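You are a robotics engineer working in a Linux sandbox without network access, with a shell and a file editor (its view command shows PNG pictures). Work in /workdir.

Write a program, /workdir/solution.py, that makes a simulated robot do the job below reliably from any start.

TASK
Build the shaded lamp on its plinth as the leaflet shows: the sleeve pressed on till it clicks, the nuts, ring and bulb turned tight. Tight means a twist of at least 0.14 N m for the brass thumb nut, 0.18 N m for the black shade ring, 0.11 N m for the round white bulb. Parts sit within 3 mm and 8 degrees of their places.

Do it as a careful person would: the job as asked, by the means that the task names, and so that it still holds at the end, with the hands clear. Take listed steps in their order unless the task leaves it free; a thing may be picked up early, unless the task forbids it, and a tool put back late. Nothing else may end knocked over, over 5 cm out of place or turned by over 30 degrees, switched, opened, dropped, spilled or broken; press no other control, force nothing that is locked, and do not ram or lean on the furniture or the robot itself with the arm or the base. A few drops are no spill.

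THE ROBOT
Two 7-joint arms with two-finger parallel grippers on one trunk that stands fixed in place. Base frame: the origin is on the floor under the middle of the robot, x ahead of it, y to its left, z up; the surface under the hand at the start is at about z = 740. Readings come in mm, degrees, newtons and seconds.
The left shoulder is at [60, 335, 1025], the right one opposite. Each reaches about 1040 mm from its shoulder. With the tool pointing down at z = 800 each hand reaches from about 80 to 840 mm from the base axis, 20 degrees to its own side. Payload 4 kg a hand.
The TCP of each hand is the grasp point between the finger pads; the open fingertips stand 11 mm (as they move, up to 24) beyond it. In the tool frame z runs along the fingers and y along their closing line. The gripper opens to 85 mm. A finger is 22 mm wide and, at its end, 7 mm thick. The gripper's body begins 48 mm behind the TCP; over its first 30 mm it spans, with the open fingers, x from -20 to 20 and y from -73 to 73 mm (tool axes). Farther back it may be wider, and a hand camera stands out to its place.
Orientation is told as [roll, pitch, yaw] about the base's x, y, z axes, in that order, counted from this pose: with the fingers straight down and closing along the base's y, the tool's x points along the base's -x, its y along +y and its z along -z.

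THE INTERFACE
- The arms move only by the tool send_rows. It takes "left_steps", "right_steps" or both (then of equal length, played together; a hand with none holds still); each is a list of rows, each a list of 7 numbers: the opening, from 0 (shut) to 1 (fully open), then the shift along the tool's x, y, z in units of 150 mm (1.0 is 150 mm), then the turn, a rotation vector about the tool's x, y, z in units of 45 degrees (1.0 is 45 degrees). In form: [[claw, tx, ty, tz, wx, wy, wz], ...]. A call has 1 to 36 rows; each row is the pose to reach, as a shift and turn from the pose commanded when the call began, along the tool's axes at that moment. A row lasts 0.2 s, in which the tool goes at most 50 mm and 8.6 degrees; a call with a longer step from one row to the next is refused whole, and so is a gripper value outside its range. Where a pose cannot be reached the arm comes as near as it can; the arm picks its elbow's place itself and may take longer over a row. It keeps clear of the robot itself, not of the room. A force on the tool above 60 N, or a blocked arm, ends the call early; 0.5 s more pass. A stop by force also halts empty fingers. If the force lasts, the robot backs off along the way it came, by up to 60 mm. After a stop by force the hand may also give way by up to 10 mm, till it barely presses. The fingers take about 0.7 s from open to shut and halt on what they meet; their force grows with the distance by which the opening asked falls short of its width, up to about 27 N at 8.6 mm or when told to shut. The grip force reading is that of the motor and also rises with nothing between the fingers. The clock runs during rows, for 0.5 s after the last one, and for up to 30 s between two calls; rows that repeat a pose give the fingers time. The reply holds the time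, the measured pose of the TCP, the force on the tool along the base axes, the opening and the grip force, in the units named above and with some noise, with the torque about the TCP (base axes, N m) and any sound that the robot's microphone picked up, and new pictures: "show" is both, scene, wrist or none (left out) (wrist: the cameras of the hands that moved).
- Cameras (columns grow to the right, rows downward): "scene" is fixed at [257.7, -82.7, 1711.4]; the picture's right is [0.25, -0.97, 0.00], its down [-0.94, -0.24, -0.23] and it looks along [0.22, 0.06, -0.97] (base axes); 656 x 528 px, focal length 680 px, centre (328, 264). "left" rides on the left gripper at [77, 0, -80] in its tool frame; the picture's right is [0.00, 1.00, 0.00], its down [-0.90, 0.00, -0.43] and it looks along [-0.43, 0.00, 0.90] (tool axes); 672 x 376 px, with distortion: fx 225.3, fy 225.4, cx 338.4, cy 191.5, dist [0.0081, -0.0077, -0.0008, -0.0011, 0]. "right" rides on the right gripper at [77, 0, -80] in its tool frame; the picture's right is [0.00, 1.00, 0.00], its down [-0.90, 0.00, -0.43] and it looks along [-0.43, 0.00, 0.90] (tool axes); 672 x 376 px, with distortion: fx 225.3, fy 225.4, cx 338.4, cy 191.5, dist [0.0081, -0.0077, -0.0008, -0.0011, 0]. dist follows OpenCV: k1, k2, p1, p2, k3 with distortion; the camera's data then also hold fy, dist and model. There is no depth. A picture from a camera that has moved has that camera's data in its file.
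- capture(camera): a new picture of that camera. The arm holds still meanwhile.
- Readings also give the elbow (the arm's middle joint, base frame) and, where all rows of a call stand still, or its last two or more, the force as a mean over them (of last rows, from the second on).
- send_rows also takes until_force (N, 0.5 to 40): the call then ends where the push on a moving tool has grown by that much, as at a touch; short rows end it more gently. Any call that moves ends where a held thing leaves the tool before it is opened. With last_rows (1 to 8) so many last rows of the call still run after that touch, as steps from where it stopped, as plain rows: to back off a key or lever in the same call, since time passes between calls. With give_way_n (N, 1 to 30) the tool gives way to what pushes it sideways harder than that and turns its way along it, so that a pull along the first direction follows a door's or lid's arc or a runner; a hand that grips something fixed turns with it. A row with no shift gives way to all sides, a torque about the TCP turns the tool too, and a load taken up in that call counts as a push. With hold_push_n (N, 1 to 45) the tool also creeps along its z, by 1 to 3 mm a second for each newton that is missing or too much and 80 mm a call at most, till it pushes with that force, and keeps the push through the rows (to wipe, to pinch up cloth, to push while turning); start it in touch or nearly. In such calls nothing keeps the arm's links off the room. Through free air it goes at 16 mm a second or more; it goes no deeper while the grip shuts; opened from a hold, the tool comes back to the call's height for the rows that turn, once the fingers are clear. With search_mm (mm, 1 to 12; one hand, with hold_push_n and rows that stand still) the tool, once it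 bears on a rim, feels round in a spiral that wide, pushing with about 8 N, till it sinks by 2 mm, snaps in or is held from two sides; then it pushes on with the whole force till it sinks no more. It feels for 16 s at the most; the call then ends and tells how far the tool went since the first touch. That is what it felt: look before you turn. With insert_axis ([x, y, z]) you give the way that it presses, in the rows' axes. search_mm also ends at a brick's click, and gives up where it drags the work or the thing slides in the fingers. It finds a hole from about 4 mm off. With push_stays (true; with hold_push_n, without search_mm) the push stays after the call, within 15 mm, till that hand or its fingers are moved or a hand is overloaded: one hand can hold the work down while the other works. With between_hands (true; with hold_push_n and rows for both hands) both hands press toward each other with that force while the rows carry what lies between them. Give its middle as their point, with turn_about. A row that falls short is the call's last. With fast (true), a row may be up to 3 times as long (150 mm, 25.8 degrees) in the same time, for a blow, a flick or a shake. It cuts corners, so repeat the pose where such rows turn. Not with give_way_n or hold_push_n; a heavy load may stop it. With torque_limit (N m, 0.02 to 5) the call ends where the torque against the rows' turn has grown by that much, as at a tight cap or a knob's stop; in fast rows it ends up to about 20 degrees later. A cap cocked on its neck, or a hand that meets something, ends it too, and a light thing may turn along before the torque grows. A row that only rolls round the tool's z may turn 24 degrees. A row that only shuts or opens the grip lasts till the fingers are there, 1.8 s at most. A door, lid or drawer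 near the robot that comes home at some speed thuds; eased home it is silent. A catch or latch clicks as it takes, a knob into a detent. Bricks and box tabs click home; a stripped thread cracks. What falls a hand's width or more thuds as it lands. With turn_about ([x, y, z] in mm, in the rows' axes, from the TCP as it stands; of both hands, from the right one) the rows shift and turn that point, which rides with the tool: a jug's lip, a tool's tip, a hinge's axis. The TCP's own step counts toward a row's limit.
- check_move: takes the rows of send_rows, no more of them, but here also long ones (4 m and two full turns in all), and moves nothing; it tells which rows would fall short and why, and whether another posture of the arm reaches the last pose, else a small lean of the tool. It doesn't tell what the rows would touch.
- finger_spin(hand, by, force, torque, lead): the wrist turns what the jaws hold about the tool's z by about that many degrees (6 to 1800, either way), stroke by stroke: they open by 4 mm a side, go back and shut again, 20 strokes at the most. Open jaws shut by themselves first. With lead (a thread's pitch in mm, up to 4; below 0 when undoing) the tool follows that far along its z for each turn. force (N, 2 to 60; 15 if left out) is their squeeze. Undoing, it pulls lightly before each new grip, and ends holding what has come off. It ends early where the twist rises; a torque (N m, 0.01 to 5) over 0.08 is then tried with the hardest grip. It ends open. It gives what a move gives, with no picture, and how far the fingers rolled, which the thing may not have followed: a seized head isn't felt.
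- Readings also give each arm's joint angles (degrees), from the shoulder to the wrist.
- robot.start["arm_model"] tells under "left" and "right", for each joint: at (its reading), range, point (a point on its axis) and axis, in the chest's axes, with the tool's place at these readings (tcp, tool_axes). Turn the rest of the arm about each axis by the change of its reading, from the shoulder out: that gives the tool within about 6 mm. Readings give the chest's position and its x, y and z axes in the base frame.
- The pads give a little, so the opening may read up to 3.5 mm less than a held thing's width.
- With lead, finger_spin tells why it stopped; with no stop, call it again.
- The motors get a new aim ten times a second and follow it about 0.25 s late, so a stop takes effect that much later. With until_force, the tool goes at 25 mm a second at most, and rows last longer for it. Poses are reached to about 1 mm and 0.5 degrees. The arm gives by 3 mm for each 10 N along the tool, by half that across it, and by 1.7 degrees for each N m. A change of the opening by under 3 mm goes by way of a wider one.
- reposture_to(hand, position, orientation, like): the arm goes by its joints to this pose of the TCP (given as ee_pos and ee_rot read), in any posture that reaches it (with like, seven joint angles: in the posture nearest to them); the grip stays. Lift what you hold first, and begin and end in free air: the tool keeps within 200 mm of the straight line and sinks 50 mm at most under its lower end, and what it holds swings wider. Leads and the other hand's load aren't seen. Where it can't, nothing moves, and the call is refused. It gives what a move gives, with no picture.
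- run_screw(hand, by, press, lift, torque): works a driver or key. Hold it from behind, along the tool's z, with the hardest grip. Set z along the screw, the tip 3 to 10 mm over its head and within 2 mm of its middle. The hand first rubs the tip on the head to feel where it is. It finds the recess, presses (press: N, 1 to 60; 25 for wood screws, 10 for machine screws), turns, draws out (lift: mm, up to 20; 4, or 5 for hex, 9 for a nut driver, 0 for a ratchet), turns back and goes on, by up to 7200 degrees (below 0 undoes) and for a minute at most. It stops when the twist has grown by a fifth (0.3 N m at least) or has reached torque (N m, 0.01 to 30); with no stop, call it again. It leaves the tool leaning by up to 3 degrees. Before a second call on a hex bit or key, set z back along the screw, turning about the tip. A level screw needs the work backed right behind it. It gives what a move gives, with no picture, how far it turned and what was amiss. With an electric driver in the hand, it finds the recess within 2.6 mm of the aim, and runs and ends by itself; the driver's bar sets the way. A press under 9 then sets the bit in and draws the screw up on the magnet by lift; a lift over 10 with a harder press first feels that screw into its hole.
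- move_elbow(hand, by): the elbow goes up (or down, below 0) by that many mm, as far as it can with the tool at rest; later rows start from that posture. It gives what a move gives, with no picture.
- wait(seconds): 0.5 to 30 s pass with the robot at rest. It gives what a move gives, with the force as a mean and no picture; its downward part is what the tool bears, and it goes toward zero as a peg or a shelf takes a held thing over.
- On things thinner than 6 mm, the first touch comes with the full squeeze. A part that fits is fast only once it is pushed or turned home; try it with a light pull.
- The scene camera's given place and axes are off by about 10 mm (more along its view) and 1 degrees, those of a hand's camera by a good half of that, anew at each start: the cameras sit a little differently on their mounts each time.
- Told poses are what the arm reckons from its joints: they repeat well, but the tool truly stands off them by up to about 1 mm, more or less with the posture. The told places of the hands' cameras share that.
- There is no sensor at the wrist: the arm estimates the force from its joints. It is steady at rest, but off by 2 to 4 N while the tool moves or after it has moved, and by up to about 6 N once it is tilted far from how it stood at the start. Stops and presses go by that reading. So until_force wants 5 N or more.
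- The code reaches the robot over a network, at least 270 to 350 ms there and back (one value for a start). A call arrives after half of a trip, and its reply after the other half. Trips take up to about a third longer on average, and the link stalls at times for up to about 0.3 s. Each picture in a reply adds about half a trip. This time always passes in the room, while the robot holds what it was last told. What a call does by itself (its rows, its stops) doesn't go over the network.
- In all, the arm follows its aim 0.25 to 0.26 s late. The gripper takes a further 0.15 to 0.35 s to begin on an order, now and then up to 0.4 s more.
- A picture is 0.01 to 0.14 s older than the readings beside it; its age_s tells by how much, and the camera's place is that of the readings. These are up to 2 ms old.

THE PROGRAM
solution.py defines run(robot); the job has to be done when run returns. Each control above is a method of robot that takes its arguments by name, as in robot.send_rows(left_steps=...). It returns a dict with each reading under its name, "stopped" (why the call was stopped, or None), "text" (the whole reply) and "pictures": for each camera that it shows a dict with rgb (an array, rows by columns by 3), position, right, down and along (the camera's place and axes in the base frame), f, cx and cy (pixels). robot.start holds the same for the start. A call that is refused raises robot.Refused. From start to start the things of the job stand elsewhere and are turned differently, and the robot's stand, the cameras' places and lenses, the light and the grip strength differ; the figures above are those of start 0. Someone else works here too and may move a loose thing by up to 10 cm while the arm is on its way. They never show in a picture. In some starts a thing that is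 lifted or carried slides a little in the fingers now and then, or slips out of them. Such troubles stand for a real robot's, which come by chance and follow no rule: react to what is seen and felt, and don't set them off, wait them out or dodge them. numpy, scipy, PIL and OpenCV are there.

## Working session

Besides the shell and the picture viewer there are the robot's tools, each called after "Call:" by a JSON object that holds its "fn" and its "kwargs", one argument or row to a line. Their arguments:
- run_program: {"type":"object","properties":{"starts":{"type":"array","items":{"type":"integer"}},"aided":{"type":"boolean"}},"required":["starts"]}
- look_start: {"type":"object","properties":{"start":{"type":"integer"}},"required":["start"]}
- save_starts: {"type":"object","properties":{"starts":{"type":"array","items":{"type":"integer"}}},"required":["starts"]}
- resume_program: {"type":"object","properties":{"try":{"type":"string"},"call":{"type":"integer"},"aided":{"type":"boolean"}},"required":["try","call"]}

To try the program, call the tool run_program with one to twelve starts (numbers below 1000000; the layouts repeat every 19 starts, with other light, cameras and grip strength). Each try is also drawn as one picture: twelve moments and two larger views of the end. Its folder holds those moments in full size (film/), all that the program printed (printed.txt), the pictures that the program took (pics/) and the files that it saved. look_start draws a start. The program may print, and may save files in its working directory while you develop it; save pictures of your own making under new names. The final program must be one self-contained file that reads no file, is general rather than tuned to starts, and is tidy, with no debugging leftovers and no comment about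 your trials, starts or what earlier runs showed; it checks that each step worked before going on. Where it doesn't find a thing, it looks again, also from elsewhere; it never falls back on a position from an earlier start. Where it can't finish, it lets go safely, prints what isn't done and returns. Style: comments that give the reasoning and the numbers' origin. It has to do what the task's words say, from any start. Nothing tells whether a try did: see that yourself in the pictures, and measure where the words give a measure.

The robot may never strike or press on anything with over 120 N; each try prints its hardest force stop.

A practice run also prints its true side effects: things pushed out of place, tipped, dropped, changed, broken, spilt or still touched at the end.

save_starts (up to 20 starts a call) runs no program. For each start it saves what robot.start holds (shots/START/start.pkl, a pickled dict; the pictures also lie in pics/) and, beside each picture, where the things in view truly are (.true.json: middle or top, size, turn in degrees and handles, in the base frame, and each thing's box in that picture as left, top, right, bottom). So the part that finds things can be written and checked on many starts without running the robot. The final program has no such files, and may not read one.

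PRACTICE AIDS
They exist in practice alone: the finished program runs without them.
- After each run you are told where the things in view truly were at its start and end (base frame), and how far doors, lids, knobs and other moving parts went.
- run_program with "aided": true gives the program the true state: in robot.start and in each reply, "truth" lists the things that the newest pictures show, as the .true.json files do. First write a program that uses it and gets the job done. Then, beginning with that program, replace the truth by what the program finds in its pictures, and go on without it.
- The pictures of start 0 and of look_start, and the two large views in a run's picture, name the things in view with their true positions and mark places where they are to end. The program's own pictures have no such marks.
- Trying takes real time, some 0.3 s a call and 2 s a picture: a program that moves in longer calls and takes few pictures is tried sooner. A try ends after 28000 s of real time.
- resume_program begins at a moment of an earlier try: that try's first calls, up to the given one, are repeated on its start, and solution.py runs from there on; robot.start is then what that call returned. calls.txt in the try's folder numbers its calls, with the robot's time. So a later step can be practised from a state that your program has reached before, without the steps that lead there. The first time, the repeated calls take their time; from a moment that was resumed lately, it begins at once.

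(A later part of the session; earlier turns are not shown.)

```bash
cd /workdir && sed -n 360,710p dev/src/f_job.py
```

```text
        for margin, final in itertools.product((1.5, -2), (True, False) if direct else (False,)):
            for plan in self.options(part, final, margin)[:12]:
                arm, there = plan.arm, plan.start @ plan.grasp
                self.use(arm)
                stops = [arm.pose, there @ Pose(-55 * UP), there, there.shifted(40 * UP),
                         (plan.goal @ plan.hold).shifted((part.entry + 20) * UP), plan.goal @ plan.hold]
                if arm.reaches(sum((arm.route(a, b) for a, b in zip(stops, stops[1:])), [])):
                    return plan
        return None

    # ------------------------------------------------------------ handling

    def pick_up(self, part, wanted=True):
        """Looks at the part from where the hand starts its approach, as it may have been moved.
        One that is not yet wanted on the lamp is only taken aside; one on the lamp has just been seen."""
        if part.pose is None:
            self.find(part, [])
        for looks in range(4):
            plan, middle = self.plan(part, wanted), part.pose(part.shape.middle)
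            ready = plan.start @ plan.grasp @ Pose(-55 * UP) if plan else self.over(middle + 90 * UP)
            arm = self.arm
            arm.grip(plan.opening if plan else 85)
            far, turned = arm.pose.gap(ready)
            if part.placed or looks == 3 or looks and far < 35 and turned < 25:
                break
            views = self.look(ready, middle)
            self.find(part, views)
            self.keep_track(views, part)
        if not plan:
            raise Blocked(f'neither hand can get at the {part.name}')
        there = plan.start @ plan.grasp
        self.travel(ready)
        part.tried += ((there, plan.opening),)
        met = arm.feel(there, 9, 4)
        if met and arm.pose.gap(there)[0] > 3.5:
            arm.move(ready)
            raise Trouble(f'the fingers met something on the way to the {part.name}')
        if met:
            arm.move(arm.pose.shifted(UP))
        off = (arm.pose.inverse() @ there).p * [1, 0, 1]   # closing centres it along y
        arm.grip(0)
        if not max(part.grip[1] - 3.5, 1.2) < arm.width < plan.width + 3 + plan.grasp.gap(plan.hold)[1] / 4:
            trouble = Trouble(f'the fingers closed to {arm.width} mm on the {part.name}')
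            arm.grip(plan.opening)
            arm.move(ready)
            raise trouble
        arm.held, arm.in_hand = part, Pose(off) @ plan.hold.inverse()
        part.pose, part.placed = plan.start, False
        return plan

    def let_go(self):
        """Opens a little and draws back along the fingers, which clears the shade's rim too."""
        arm, part = self.arm, self.arm.held
        part.pose, arm.held = arm.pose @ arm.in_hand, None
        arm.grip(max(part.grip[1], arm.width) + 8)
        arm.move(arm.pose @ Pose(-35 * UP), 12)

    def set_down(self, goal):
        arm = self.arm
        self.travel((goal @ arm.in_hand.inverse()).shifted(20 * UP))
        before = arm.in_hand
        self.see_held(arm.view())
        slid = (arm.pose @ before).p[2] - (arm.pose @ arm.in_hand).p[2]
        arm.feel((goal @ before.inverse()).shifted((max(slid, 0) - 1) * UP))
        self.let_go()

    def make_room(self, part):
        """Moves one more loose part that may hide this one or hem it in: the nearest first, or
        the tallest if this one has never been seen."""
        near = part.pose or part.lost_at
        loose = [t for t in self.things(part) if not t.home and t not in part.cleared]
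        if loose:
            other = min(loose, key=lambda t: t.pose.gap(near)[0] - t.shape.radius if near else -t.shape.height)
            part.cleared += (other,)
            self.set_down(self.pick_up(other, False).goal)

    def put_on(self, part, spun):
        """Lowers the held part onto the lamp. If it stops on a rim, it is lifted, and tried again
        after a new look, a little to one side."""
        arm = self.arm
        # A nut is set on its stud. The ring and the bulb are let go 3 mm short of their thread:
        # as that takes hold it jerks them, which in a hard grip can pop the sleeve's catch.
        short = 3 if part.shape in (RING, BULB) else 0
        level = (part.thread.length if part.thread else 0) + short
        aside = [(0, 0)] + [(r * math.cos(a), r * math.sin(a)) for r, first in ((1.0, 0), (1.9, 0.8))
                            for a in first + np.arange(4) * math.pi / 2]

        def tool(height, x=0, y=0):
            return Pose(self.seat(part).p + [x, y, height], spun.R) @ arm.in_hand.inverse()

        for x, y in aside:
            views = self.look(tool(part.entry + 18), self.seat(part).p)
            self.see_held(views[-1])
            views[-1].block((arm.pose @ arm.in_hand)(part.shape.rims))
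            self.find_lamp(part, views)
            if not part.shape.round:
                spun = min((self.seat(part).spun(s) for s in (0, 180)), key=lambda seat: seat.gap(spun)[1])
            arm.move(tool(part.entry + 4, x, y))
            arm.feel(tool(level - (0 if short else 2.5), x, y), 6)
            left = (arm.pose @ arm.in_hand).p[2] - self.seat(part).p[2] - level
            if part.shape is SLEEVE and left < 5 and not self.link.clicked:
                arm.feel(tool(-7, x, y), 18, 1)
            if part.shape is NUT and left < 3.5:
                # It may stand on the stud's tip, only 2 mm higher: a small stir lets it drop on.
                arm.follow([arm.aim.shifted(turn(UP, a) @ [1.2 * (a < 400), 0, -1.5]) for a in range(0, 406, 45)])
            if self.link.clicked if part.shape is SLEEVE else left < 3.5:
                part.placed, part.tight, part.left = True, False, level - short
                return self.let_go()
            arm.move(arm.pose.shifted((part.entry + 6 - level - left) * UP), 8)
        raise Trouble(f'the {part.name} does not go on')

    def over(self, point):
        """Chooses the arm, and the upright pose of its tool with the TCP at that point."""
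        poses = [(arm.strain(pose) + 0.05 * arm.pose.gap(pose)[1] + 15 * (arm is not self.arm), arm, pose)
                 for arm in self.arms for pose in (Pose(point, tool_axes(yaw=yaw)) for yaw in range(0, 360, 15))]
        _, arm, pose = min(poses, key=lambda p: p[0])
        self.use(arm)
        return pose

    def inspect(self, part):
        """How far above its seat the part stands on the lamp; None if it is not there."""
        pose = self.over(self.seat(part).p + (part.shape.height + 55) * UP)
        self.arm.grip(max(self.arm.opening, 60))
        views = self.look(pose, self.seat(part).p)
        part.home = False
        self.find_lamp(part, views, [part] if part.pose else [])
        seat, lamp = self.seat(part), self.lamp()
        travel = part.thread.length if part.thread else 3
        tilt = 0.01 if part.shape is BULB else 3    # its ball is all that shows
        pose, share, _ = best_fit(part.shape, seat, np.outer((0, travel / 2, travel), UP), views, (1.5, 1.5, 3), (tilt, tilt, 0.5), 3, lamp)
        off = seat.inverse() @ pose
        # The lamp's other edges make this up to 0.6; the part itself makes it 0.9 or more.
        sure = share + 0.5 * likeness(part, pose(part.shape.middle)[None], pose.R[None], views)[0][0]
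        if sure < 0.7 or math.hypot(*off.p[:2]) > 3.5 or off.tilt > 10:
            part.placed = False
            self.find(part, views)
            return None
        part.pose = seat.shifted(off.p[2] * UP)
        return off.p[2]

    def reach_round(self, part, left):
        """Brings the open fingers down round a part that stands on the lamp, that far above its
        seat. Returns where the TCP is to be when the part is home."""
        height, width, beyond = part.grip
        pose = self.over(self.seat(part).p + (height - beyond + fingertip(width) + left) * UP)
        arm = self.arm
        arm.grip(width + 8)
        self.travel(pose.shifted((part.shape.height - height + beyond + 16) * UP))
        if arm.feel(pose, 9, 3):
            raise Trouble(f'the fingers met something on the way to the {part.name}')
        return pose.p - left * UP

    def draw_off(self, part):
        self.arm.grip(part.grip[1] + 8)
        self.arm.move(self.arm.aim.shifted(40 * UP))

    def find_axis(self, part):
        """Where the part's axis is, to 0.2 mm, from a stroke with the hand open round it. The
        camera's error cancels between pictures half a turn apart, and so does the arm's sticking
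        in the mean of its readings."""
        arm, views, strays = self.arm, [], []
        arm.rewind()
        for degrees in (15, 90, 90, 90):
            arm.roll(degrees)
            views.append(arm.view())
            strays.append(arm.pose.p - arm.aim.p)
        arm.aim = arm.aim.shifted(np.mean(strays, 0))
        pose, share, _ = fit(part.shape, part.pose, views, (2, 2, 2), (0.01,) * 3, 3, self.lamp())
        return (pose if share > 0.2 else part.pose).p[:2]

    def screw(self, part, seen):
        """Runs the part down its thread, of which so much was seen to be left, and tightens it.

        The arm's joints stick and slip by half a mm, and the sleeve's catch lets go when 3 N push
        the bulb aside, or 5 N the ring. Hence a well centred hand, and a grip light enough to
        slide while the part runs free; only the last few degrees are turned in a firm one. The
        grip caps the twist, so nothing can be stripped."""
        thread, width, smooth = part.thread, part.grip[1], part.shape is BULB
        # Light strokes go on past the seat, but not on the ring: slipping over its flats jolts it.
        margin, light, firm = 45 if part.shape is RING else -60, thread.light, thread.firm
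        part.left = max(part.left, seen - 1.5)
        home, arm = self.reach_round(part, max(part.left, 0)), self.arm
        home[:2] = self.find_axis(part)
        least = min(part.left, 0) - 1.5 * thread.pitch
        for _ in range(30):
            free = part.left / thread.pitch * 360 - margin
            need = min(free, 300) if free > 20 else 30 if smooth else 90
            if arm.wound + 0.9 * need > 150:
                arm.rewind()
            arm.move(Pose(home + max(part.left, 0) * UP, swing(arm.aim.axis, -UP) @ arm.aim.R))
            if free > 20:
                arm.squeeze(width, light)
                rolled = arm.roll(need, thread.pitch)
                lack = np.clip(thread.light - arm.grip_force, -0.5, 1.5) * smooth
                light, firm = light + lack, firm + lack
                arm.grip(width + 7)
            elif part.shape is NUT:
                # The proof: its eight flats, 1.6 mm narrower than its corners, force the pads apart
                # as they slip round it. That takes 8.4 mm times their squeeze, even with no friction.
                arm.squeeze(width - 1.4, firm)
                widths, rolled = [arm.width], 0
                while rolled < need - 5 and not part.tight:
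                    rolled += arm.roll(15, 0, 5)
                    widths.append(arm.width)
                    part.tight = arm.width > min(widths) + 0.8 and rolled > 50
                arm.grip(width + 7)
            else:
                arm.squeeze(width, firm)
                rolled = arm.roll(14, 0, 4) if smooth else arm.roll(need, thread.pitch * (part.left > 0), 4, torque_limit=0.18)
                # The proof: 2.5 mm more at the pads wind the arm up till they slip. The reading is
                # off by 0.1 N m, but nearly alike with the fingers shut and open.
                arm.roll(math.degrees(5 / width), 0, 5)
                twist, force = arm.twist(), arm.grip_force
                arm.grip(width + 7)
                twist -= arm.twist()
                part.tight = twist > thread.tight + 0.04 and force > 0.85 * thread.firm
                seated = twist > thread.tight / 2
                firm += np.clip(thread.firm * (1.3 if seated else 1) - force, -1, 3)
                if smooth and not seated:
                    margin -= 120
            part.left -= rolled / 360 * thread.pitch
            if part.tight or part.left < least or self.sleeve_is_loose():
                break
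        self.draw_off(part)

    def take_off(self, part, left):
        """Lays a part that sits upside down on the lamp back on the mat."""
        self.reach_round(part, left)
        arm, over = self.arm, Pose(part.shape.height * UP, turn([0, 1, 0], 180))
        goal = Pose(self.free_spots(part)[0], part.pose.R) @ over
        arm.grip(0)
        part.pose, part.placed = part.pose @ over, False
        arm.held, arm.in_hand = part, arm.pose.inverse() @ part.pose
        self.set_down(goal)

    def sleeve_is_loose(self):
        return any(part.placed for part in self.parts if part.shape is SLEEVE) and not self.link.clicked

    def click_home(self):
        """Presses the sleeve on again. Its catch takes only after it has been lifted clear, which
        is done by the topmost part that is fixed to it."""
        part = [part for part in self.parts if part.placed and part.shape in (SLEEVE, RING, BULB)][-1]
        left = self.inspect(part)
        if left is None:
            raise Trouble(f'the {part.name} is no longer on the lamp')
        self.reach_round(part, left)
        arm = self.arm
        pose = Pose([*self.find_axis(part), arm.aim.p[2]], arm.aim.R)
        arm.move(pose)
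        arm.grip(0)
        arm.move(pose.shifted(12 * UP), 3)
        arm.feel(pose.shifted(-UP), 12)
        if part.shape is BULB:
            # A push through the bulb tips the sleeve, so the fingertips go past it onto the ring.
            arm.grip(48)
            ring = self.parts[-2]
            pose = pose.shifted((self.seat(ring).p[2] + RING.height + fingertip(48) - pose.p[2]) * UP)
            arm.feel(pose, 10, 3)
        if not self.link.clicked:
            arm.feel(pose.shifted(-10 * UP), 18, 1)
        arm.send([arm.row(arm.aim.inverse() @ pose.shifted(2 * UP))], 'left the tool')
        self.draw_off(part)

    def mount(self, part):
        """One of the leaflet's steps, taken on from wherever the part has got to."""
        if self.sleeve_is_loose():
            self.click_home()
        # Heights are seen to about 1 mm. A part with no thread either drops home or stays on a rim, 8 mm or more up.
        near = 2.5 if part.thread else 4.5
        left = self.inspect(part) if part.placed else None
        if left is None or left > near and not part.thread:
            for _ in range(4):
                plan = self.pick_up(part)
                if plan.final:
                    break
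                self.set_down(plan.goal)
            else:
                raise Trouble(f'the {part.name} will not stand upright')
            self.put_on(part, plan.goal)
            left = self.inspect(part)
        if left is not None and part.thread and not part.tight and not self.sleeve_is_loose():
            sunk = left < part.left - part.thread.length / 2
            self.screw(part, left)
            left = self.inspect(part)
            if sunk and left is not None and not part.tight and not self.sleeve_is_loose():
                self.take_off(part, left)
                raise Trouble('it dropped past its thread and turns freely, so it is upside down')
        if self.sleeve_is_loose():
            raise Trouble("the sleeve's catch let go")
        if left is None or left > near:
            part.tight = False
            raise Trouble(f'the {part.name} is not on its seat')
        if part.thread and not part.tight:
            raise Trouble(f'the {part.name} is not yet tight')
        part.home = True

    def recover(self):
        """Leaves the hand empty, clear and in a plain posture. What it held goes back where it lay."""
        arm, part = self.arm, self.arm.held
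        if part and arm.width < max(part.grip[1] - 6, 1):
            part.pose, arm.held = arm.pose @ arm.in_hand, None      # it slipped out near here
            if part is next(p for p in self.parts if not p.home) and math.hypot(*(part.pose.p - self.seat(part).p)[:2]) < 50:
                part.placed, part.left = True, part.thread.length if part.thread else 0     # it may have fallen into place
        if arm.held:
            self.set_down(part.pose)
        else:
            arm.grip(max(arm.opening, arm.width + 7 * (arm.width > arm.opening + 1), 5))
        self.straighten()

    def build(self):
        self.survey()
        for part in self.parts:
            last = None
            for _ in range(TRIES):
                try:
                    if last:
                        self.recover()
                    if isinstance(last, Blocked):
                        self.make_room(part)
                        part.placed = part.pose is None     # it may be on the lamp after all
                    self.mount(part)
                    break
                except Trouble as trouble:
                    last = trouble
                    print(f'The {part.name} is not on yet: {trouble}.')
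            else:
                raise Trouble(f'{TRIES} tries at the {part.name} failed')
            print(f'The {part.name} is on.')


def run(robot):
    job = Job(robot)
    try:
        job.build()
        print('The lamp is built.')
    except Trouble as trouble:
        print(f'Stopped: {trouble}. Not done:', ', '.join(part.name for part in job.parts if not part.home))
    try:
        if job.bench:
            if not job.parts[-1].home:
                job.recover()
            job.use(None)
    except Trouble as trouble:
        print(f'The hands are not parked: {trouble}.')
```

```bash
cd /workdir && cat dev/src/d_find.py
```

```text
# ---------------------------------------------------------------- the bench

def sheet_of_points(xs, ys, z):
    x, y = np.meshgrid(xs, ys, indexing='ij')
    return np.dstack([x, y, np.zeros(x.shape) + z])


def colour_map(views, name, points):
    """The share of the pictures that show that colour at each point; 0 where none sees it."""
    total, weights = 0, 1e-3
    for view in views:
        uv, depth = view.project(points)
        weight = view.sees(uv, depth) * (250 / np.maximum(depth, 200)) ** 2
        total, weights = total + weight * lookup(view.colour(name), uv) / 255, weights + weight
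    return np.float32(total / weights)


def mat_colour(views):
    """The mat is the one large green thing: about a tenth of a picture from above the bench."""
    pixels = np.vstack([cv2.resize(v.rgb, None, fx=0.25, fy=0.25, interpolation=cv2.INTER_AREA).reshape(-1, 3)
                        for v in views]).astype(np.float32)
    green = np.log(pixels + 30) @ [-0.5, 1, -0.5]
    return np.median(pixels[green > np.percentile(green, 93)], 0)


def find_board(views, table):
    """The board's pose to a few mm: a green oblong with the brown plinth behind its middle.
    Its x points to the back. Returns None if there is no such thing."""
    cell = 4
    points = sheet_of_points(np.arange(-100, 1200, cell), np.arange(-750, 750, cell), table + BOARD.height)
    mat, wood = colour_map(views, 'mat', points), colour_map(views, 'wood', points)
    patch, best = sheet_of_points(*[np.arange(-80, 81) * cell] * 2, 0), (0.6, None)
    for yaw in np.arange(-75, 76, 1.5):
        u, v, _ = np.moveaxis(patch @ turn(UP, yaw), 2, 0)
        beyond = np.maximum(abs(u) - 121, abs(v) - 264)
        plinth = (abs(u - PLINTH_BACK) < 50) & (abs(v) < 70)
        inner, border, margin = (beyond < 0) & ~plinth, (beyond > -20) & (beyond < 0), (beyond > 0) & (beyond < 20)
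        green = 0.5 * inner / inner.sum() + 0.5 * border / border.sum() - margin / margin.sum()
        score = cv2.filter2D(mat, -1, np.float32(green)) + cv2.filter2D(wood, -1, np.float32(0.5 * plinth / plinth.sum()))
        top = np.unravel_index(score.argmax(), score.shape)
        if score[top] > best[0]:
            best = score[top], Pose([*points[top][:2], table], turn(UP, yaw))
    return best[1]


class Bench:
    """The board with what is fixed on and round it, as maps of heights in the board's frame."""

    CELL, CORNER, CELLS = 1.5, np.array([-330.0, -600.0]), (540, 800)

    def __init__(self, board, spots=np.zeros((0, 3)), views=()):
        """spots are points seen in the views; those on the leaflet tell where its foot stands."""
        self.board = board
        u, v = np.indices(self.CELLS) * self.CELL + self.CORNER[:, None, None]
        self.ground = np.float32(BOARD.height * ((abs(u) < 125) & (abs(v) < 268)))
        self.ground[(abs(u - PLINTH_BACK) < 62) & (abs(v) < 34)] = 23       # the plinth's four blocks
        self.ground[(abs(u - PLINTH_BACK) < 24) & (abs(v) < 83)] = 23
        block = (abs(u - BULB_BLOCK[0]) < 24) & (abs(v - BULB_BLOCK[1]) < 24)
        self.ground[block & (np.hypot(u - BULB_BLOCK[0], v - BULB_BLOCK[1]) > 17)] = 35

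        lean = math.tan(math.radians(36))       # of the leaflets, which are 265 mm high
        x, y, z = board.inverse()(spots).T
        on = (x > 130) & (x - lean * z > 110) & (x - lean * z < 260) & (abs(y) < 200) & (z > 20) & (z < 260)
        behind, beside = u - 140, -np.inf       # if it is not made out: close to the board, and all along it
        if on.sum() > 30:
            foot, slant = least_squares(lambda f: (x - lean * z - f[0] - f[1] * y)[on], [np.median((x - lean * z)[on]), 0],
                                        loss='cauchy', f_scale=3).x
            # Its sides, 420 mm apart, show as edges in its plane.
            y, z = np.meshgrid(np.arange(-320, 321), np.arange(20, 110, 4))
            plane, rising = board(np.dstack([foot + slant * y + lean * z, y - slant * lean * z, z])), board.R @ [lean, 0, 1]
            shown = [(view, *view.across(plane, rising)) for view in views]
            edges = sum((view.rough_edges(uv, normal) * seen).sum(0) for view, uv, seen, normal in shown)
            middle = np.argmax(edges[:-420] + edges[420:]) - 110
            behind, beside = u - foot - slant * v, abs(v + slant * (u - foot) - middle) - 210
        neighbour = (v < -287) & (u > -127)     # the next board, with its kit and its leaflet
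        self.elsewhere = (behind > 8) & (beside < 0) | neighbour & (v < -305)
        self.barred = np.float32(np.maximum.reduce([
            self.ground, 35 * block, np.clip((behind + 4) / lean, 0, 270) * (beside < 6),
            neighbour * np.maximum(np.where(v < -305, 48, 13), np.clip((u - 108) / lean, 0, 270))]))

    def cell(self, points):
        local = (points - self.board.p) @ self.board.R
        index = np.rint((local[..., :2] - self.CORNER) / self.CELL).astype(int)
        return index[..., 0].clip(0, self.CELLS[0] - 1), index[..., 1].clip(0, self.CELLS[1] - 1)

    def relief(self, things, margin, wary=True):
        """A function that tells how far points are above the bench with these things on it.
        All is taken as wider (or narrower) by the margin, and, if wary, as high as it may be."""
        tops = np.zeros(self.CELLS, np.float32)
        for thing in things:
            points = thing.pose(thing.shape.skin)
            np.maximum.at(tops, self.cell(points), points[:, 2] - self.board.p[2])
        heights = cv2.morphologyEx(tops, cv2.MORPH_CLOSE, np.ones((5, 5), np.uint8))
        disc = cv2.getStructuringElement(cv2.MORPH_ELLIPSE, [2 * round(abs(margin) / self.CELL) + 1] * 2)
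        heights = (cv2.dilate if margin > 0 else cv2.erode)(np.maximum(heights, self.barred if wary else self.ground), disc)
        return lambda points: points[..., 2] - self.board.p[2] - heights[self.cell(points)]

    def support(self, things):
        """A function that tells how far sets of points would fall till they rest. A map of heights
        has no overhangs, so up to 30 % of them may pass a thing by, as under the sleeve's flange."""
        firm, loose = (self.relief(some, -1.5, False) for some in ([t for t in things if t.shape in (PLINTH, HOLDER)], things))
        return lambda points: np.minimum(firm(points).min(-1), np.percentile(loose(points), 30, axis=-1))


# ---------------------------------------------------------------- finding a part

def likeness(part, middles, axes, views):
    """For many poses at once (the shape's middles and axes): how well its outline lies on
    edges, and by how much its colour stands out. Returns a score of both, and how much of that
    colour shows on it and beside it."""
    shape, sums = part.shape, np.zeros((4, len(middles)))
    for view in views:
        uv, depth = view.project(middles)
        near = np.flatnonzero(view.sees(uv, depth) & (depth < 400))
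        if not len(near):
            continue
        R, sight = axes[near], unit(view.pose.p - middles[near])
        z = R[:, :, 2]
        if shape.round:
            y = unit(np.cross(z, sight))
            R = np.stack([np.cross(y, z), y, z], 2)
        rows, dots = shape.sketch(np.degrees(np.arccos((z * sight).sum(1))))
        back, origins = np.float32(R.swapaxes(1, 2)), np.float32(middles[near] - z * shape.middle[2])[:, None]
        uv, seen, normal = view.across(rows[..., :3] @ back + origins, rows[..., 3:6] @ back)
        shown = lookup(view.colour(part.colour), view.project(dots @ back + origins)[0]) / 255
        weight = seen.mean(1) ** 2 * (250 / np.maximum(depth[near], 200)) ** 2
        edge = (view.rough_edges(uv, normal) * seen).sum(1) / (seen.sum(1) + 1)
        sums[:, near] += weight * np.array([np.ones(len(near)), edge, shown[:, :24].mean(1), shown[:, 24:].mean(1)])
    edge, inside, beside = sums[1:] / (sums[0] + 0.3)
    return edge + 0.5 * inside - 0.6 * beside, inside, beside


def candidates(part, views, bench, others, places, was):
    """The likeliest poses of a part that lies somewhere among the places (a sheet of points).
    Poses are sown where its colour shows, let down onto the bench, and bred: the best of each
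    patch and of each way up go on, with ever smaller random changes."""
    shape, rng, fall = part.shape, np.random.default_rng(0), bench.support(others)
    places = places - fall(places[..., None, :])[..., None] * UP
    chance = np.maximum(*[colour_map(views, part.colour, places + height * UP)
                          for height in (0.72 * shape.height, min(shape.radius, shape.height / 2))])
    chance = cv2.blur(chance, [int(shape.radius / 2) | 1] * 2)
    lookalikes = [(o.pose(o.shape.middle), min(o.shape.radius, 22) + 6) for o in others if o.colour == part.colour and not o.home]
    lookalikes.append((bench.board(BULB_BLOCK), 0 if shape is BULB else 30))

    def taken(points):
        return bench.elsewhere[bench.cell(points)] | np.any(
            [np.linalg.norm((points - at)[..., :2], axis=-1) < radius for at, radius in lookalikes], 0)

    count = 2400 if part.colour == 'white' else 1200    # the table is white too
    where = places.reshape(-1, 3)[evenly((chance ** 2 * ~taken(places)).ravel() + 1e-9, count)]
    where[:, 2] = 0     # x, y and the height of the gap under it
    tilts = rng.choice([0, 0, 0, 0, 20, 45, 70, 90, 105, 180] if shape.round and shape is not SHADE else [0, 0, 0, 12, 25, 35], count)
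    axes = Rotation.from_euler('zyz', np.c_[rng.uniform(0, 360, count), tilts, rng.uniform(0, 360, count)], degrees=True)
    if was:
        where[::8] = was(shape.middle) * [1, 1, 0] + rng.normal(size=(count // 8, 3)) * [3, 3, 0]
        axes[::16] = Rotation.from_matrix([was.R] * (count // 16))
    rims = np.float32(shape.rims[evenly(np.ones(len(shape.rims)), 80)] - shape.middle)
    kept = np.zeros((0, 16))    # score, where, middle, axes
    for size, keep in zip(np.geomspace(1, 0.12, 12), (90, 70, 50, 40, 30, 24, 18, 14, 12, 10, 8, 8)):
        R = axes.as_matrix()
        middles = where * [1, 1, 0]
        middles[:, 2] = where[:, 2] - fall(middles[:, None] + rims @ R.swapaxes(1, 2))
        score = likeness(part, middles, R, views)[0] - 0.004 * where[:, 2] - taken(middles)
        kept = np.vstack([kept, np.c_[score, where, middles, R.reshape(-1, 9)]])
        kept = kept[np.argsort(-kept[:, 0])]
        ways = kept[:, 9::3] if shape.round else kept[:, 7::3]
        chosen, left = [], np.ones(len(kept), bool)
        while left.any() and len(chosen) < keep:
            chosen.append(left.argmax())
            apart = np.linalg.norm(kept[:, 4:7] - kept[chosen[-1], 4:7], axis=1)
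            left &= (apart > 0.6 * shape.radius) | (ways @ ways[chosen[-1]] < 0.8)
        kept = kept[chosen]
        children = kept[np.arange(max(6 * len(kept), 250)) % len(kept)]
        noise = rng.normal(size=(len(children), 6)) * size * rng.choice([0.3, 1], (len(children), 1))
        where = children[:, 1:4] + noise[:, :3] * [*[2 + 0.15 * shape.radius] * 2, 2]
        where[:, 2] = np.maximum(where[:, 2], 0)
        axes = (Rotation.from_rotvec(noise[:, 3:] * ([25, 25, 25] if shape.radius < 30 else [8, 8, 20]), degrees=True)
                * Rotation.from_matrix(children[:, 7:].reshape(-1, 3, 3)))
    return [Pose(row[4:7] - row[9::3] * shape.middle[2], row[7:].reshape(3, 3)) for row in kept]


def locate(part, views, bench, others, places, was=None):
    """The part's pose if it shows among the places or where it was, else None."""
    shape, fall, found = part.shape, bench.support(others), []
    covers = [o for o in others if o.shape is not PLINTH]

    def gap(pose):
        """How far it is from resting on what is under it, tried a little to each side for the
        board's edge. However the bulb lies, its cap rests on something too."""
        return max(min(abs(fall(pose(rims) + [x, y, 0])) for x in (-2, 0, 2) for y in (-2, 0, 2))
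                   for rims in [shape.rims] + [shape.rims[shape.rims[:, 2] < 25]] * (shape is BULB))

    def turned(pose, R):
        return Pose(pose(shape.middle) - R @ shape.middle, R)

    poses = candidates(part, views, bench, others, places, was)
    for pose in poses[:3]:
        # Most things stand square, the small ones look alike from both ends, and a bulb that has
        # fallen over lies at 80 degrees.
        lying = [turn(UP, a) @ unit(pose.axis * [1, 1, 0]) + 0.18 * UP for a in (0, 25, -25) if shape is BULB and pose.tilt > 20]
        for axis in (UP, -UP, -pose.axis) if shape in (NUT, INSERT) else (UP, *lying):
            other = turned(pose, swing(pose.axis, axis) @ pose.R)
            poses.append(other.shifted(-fall(other(shape.rims)) * UP))
    for pose in poses:
        middle = pose(shape.middle)
        if any(np.linalg.norm(middle - o.pose(o.shape.middle)) < 0.75 * min(o.shape.radius, 20) + 4 for o in others):
            continue    # that is the other thing
        near = sorted((v for v in views if v.sees(*v.project(middle))), key=lambda v: np.linalg.norm(v.pose.p - middle))[:6]
        pose, share, amount = fit(shape, pose, near, (3, 3, 1), reach=3, covers=covers)
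        score, inside, beside = np.ravel(likeness(part, pose(shape.middle)[None], pose.R[None], views))
        merit = share + 0.25 * score + 0.15 * inside - 0.45 * beside - 0.03 * min(gap(pose), 10 if shape is BULB else 5)
        if len(near) > 1 and inside > 0.3 and merit > 0.54:
            found.append((merit + 0.1 * math.log(amount / len(near)) - 0.0002 * pose.tilt, pose, near))
    if not found:
        return None
    _, pose, near = max(found, key=lambda f: f[0])
    pose = fit(shape, pose, near, (3, 3, 2), reach=3, covers=covers)[0]
    # The ring looks the same either way up; it is taken to have kept its way.
    axis = -pose.axis if shape is RING and pose.axis @ (was.axis if was else UP) < 0 else pose.axis
    if shape is BULB and gap(turned(pose, np.eye(3))) < 6:
        axis = UP       # the ball may hide the cap, but nothing else would carry it so high
    way = np.sign(axis[2])
    flat = np.ptp(bench.relief(others, 1.5, False)(pose(shape.rims) * [1, 1, 0])) < 1
    if angle(axis, way * UP) < (25 if flat else 5):     # it can only be standing square
        # Either way up, a nut or the insert looks much alike. The true way explains more lines,
        # and is not seen 2 or 3 mm off the ground.
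        ways = [best_fit(shape, turned(pose, bench.board.R * [w, 1, w] if shape.round else swing(axis, w * UP) @ pose.R),
                         np.outer((0, 2.5, -2.5) if shape in (NUT, INSERT) else [0], UP),
                         near, (2, 2, 2), (0.01, 0.01, 0.01 if shape.round else 2), 2.5, covers)
                for w in ((1, -1) if shape in (NUT, INSERT) else [way])]
        pose = max(ways, key=lambda f: f[1] + 0.2 * math.log(f[2] + 1) - 0.04 * gap(f[0]))[0]
        drop = fall(pose(shape.rims))       # the ground's height is known better than its own
        return pose.shifted(-drop * UP) if abs(drop) < 3 else pose
    if shape.round:     # choose its y level, so that a hand can close along it
        level = unit(np.cross(UP, axis) + 0.03 * bench.board.R[:, 1])
        return turned(pose, Rotation.from_matrix(np.c_[np.cross(level, axis), level, axis]).as_matrix())
    return pose
```

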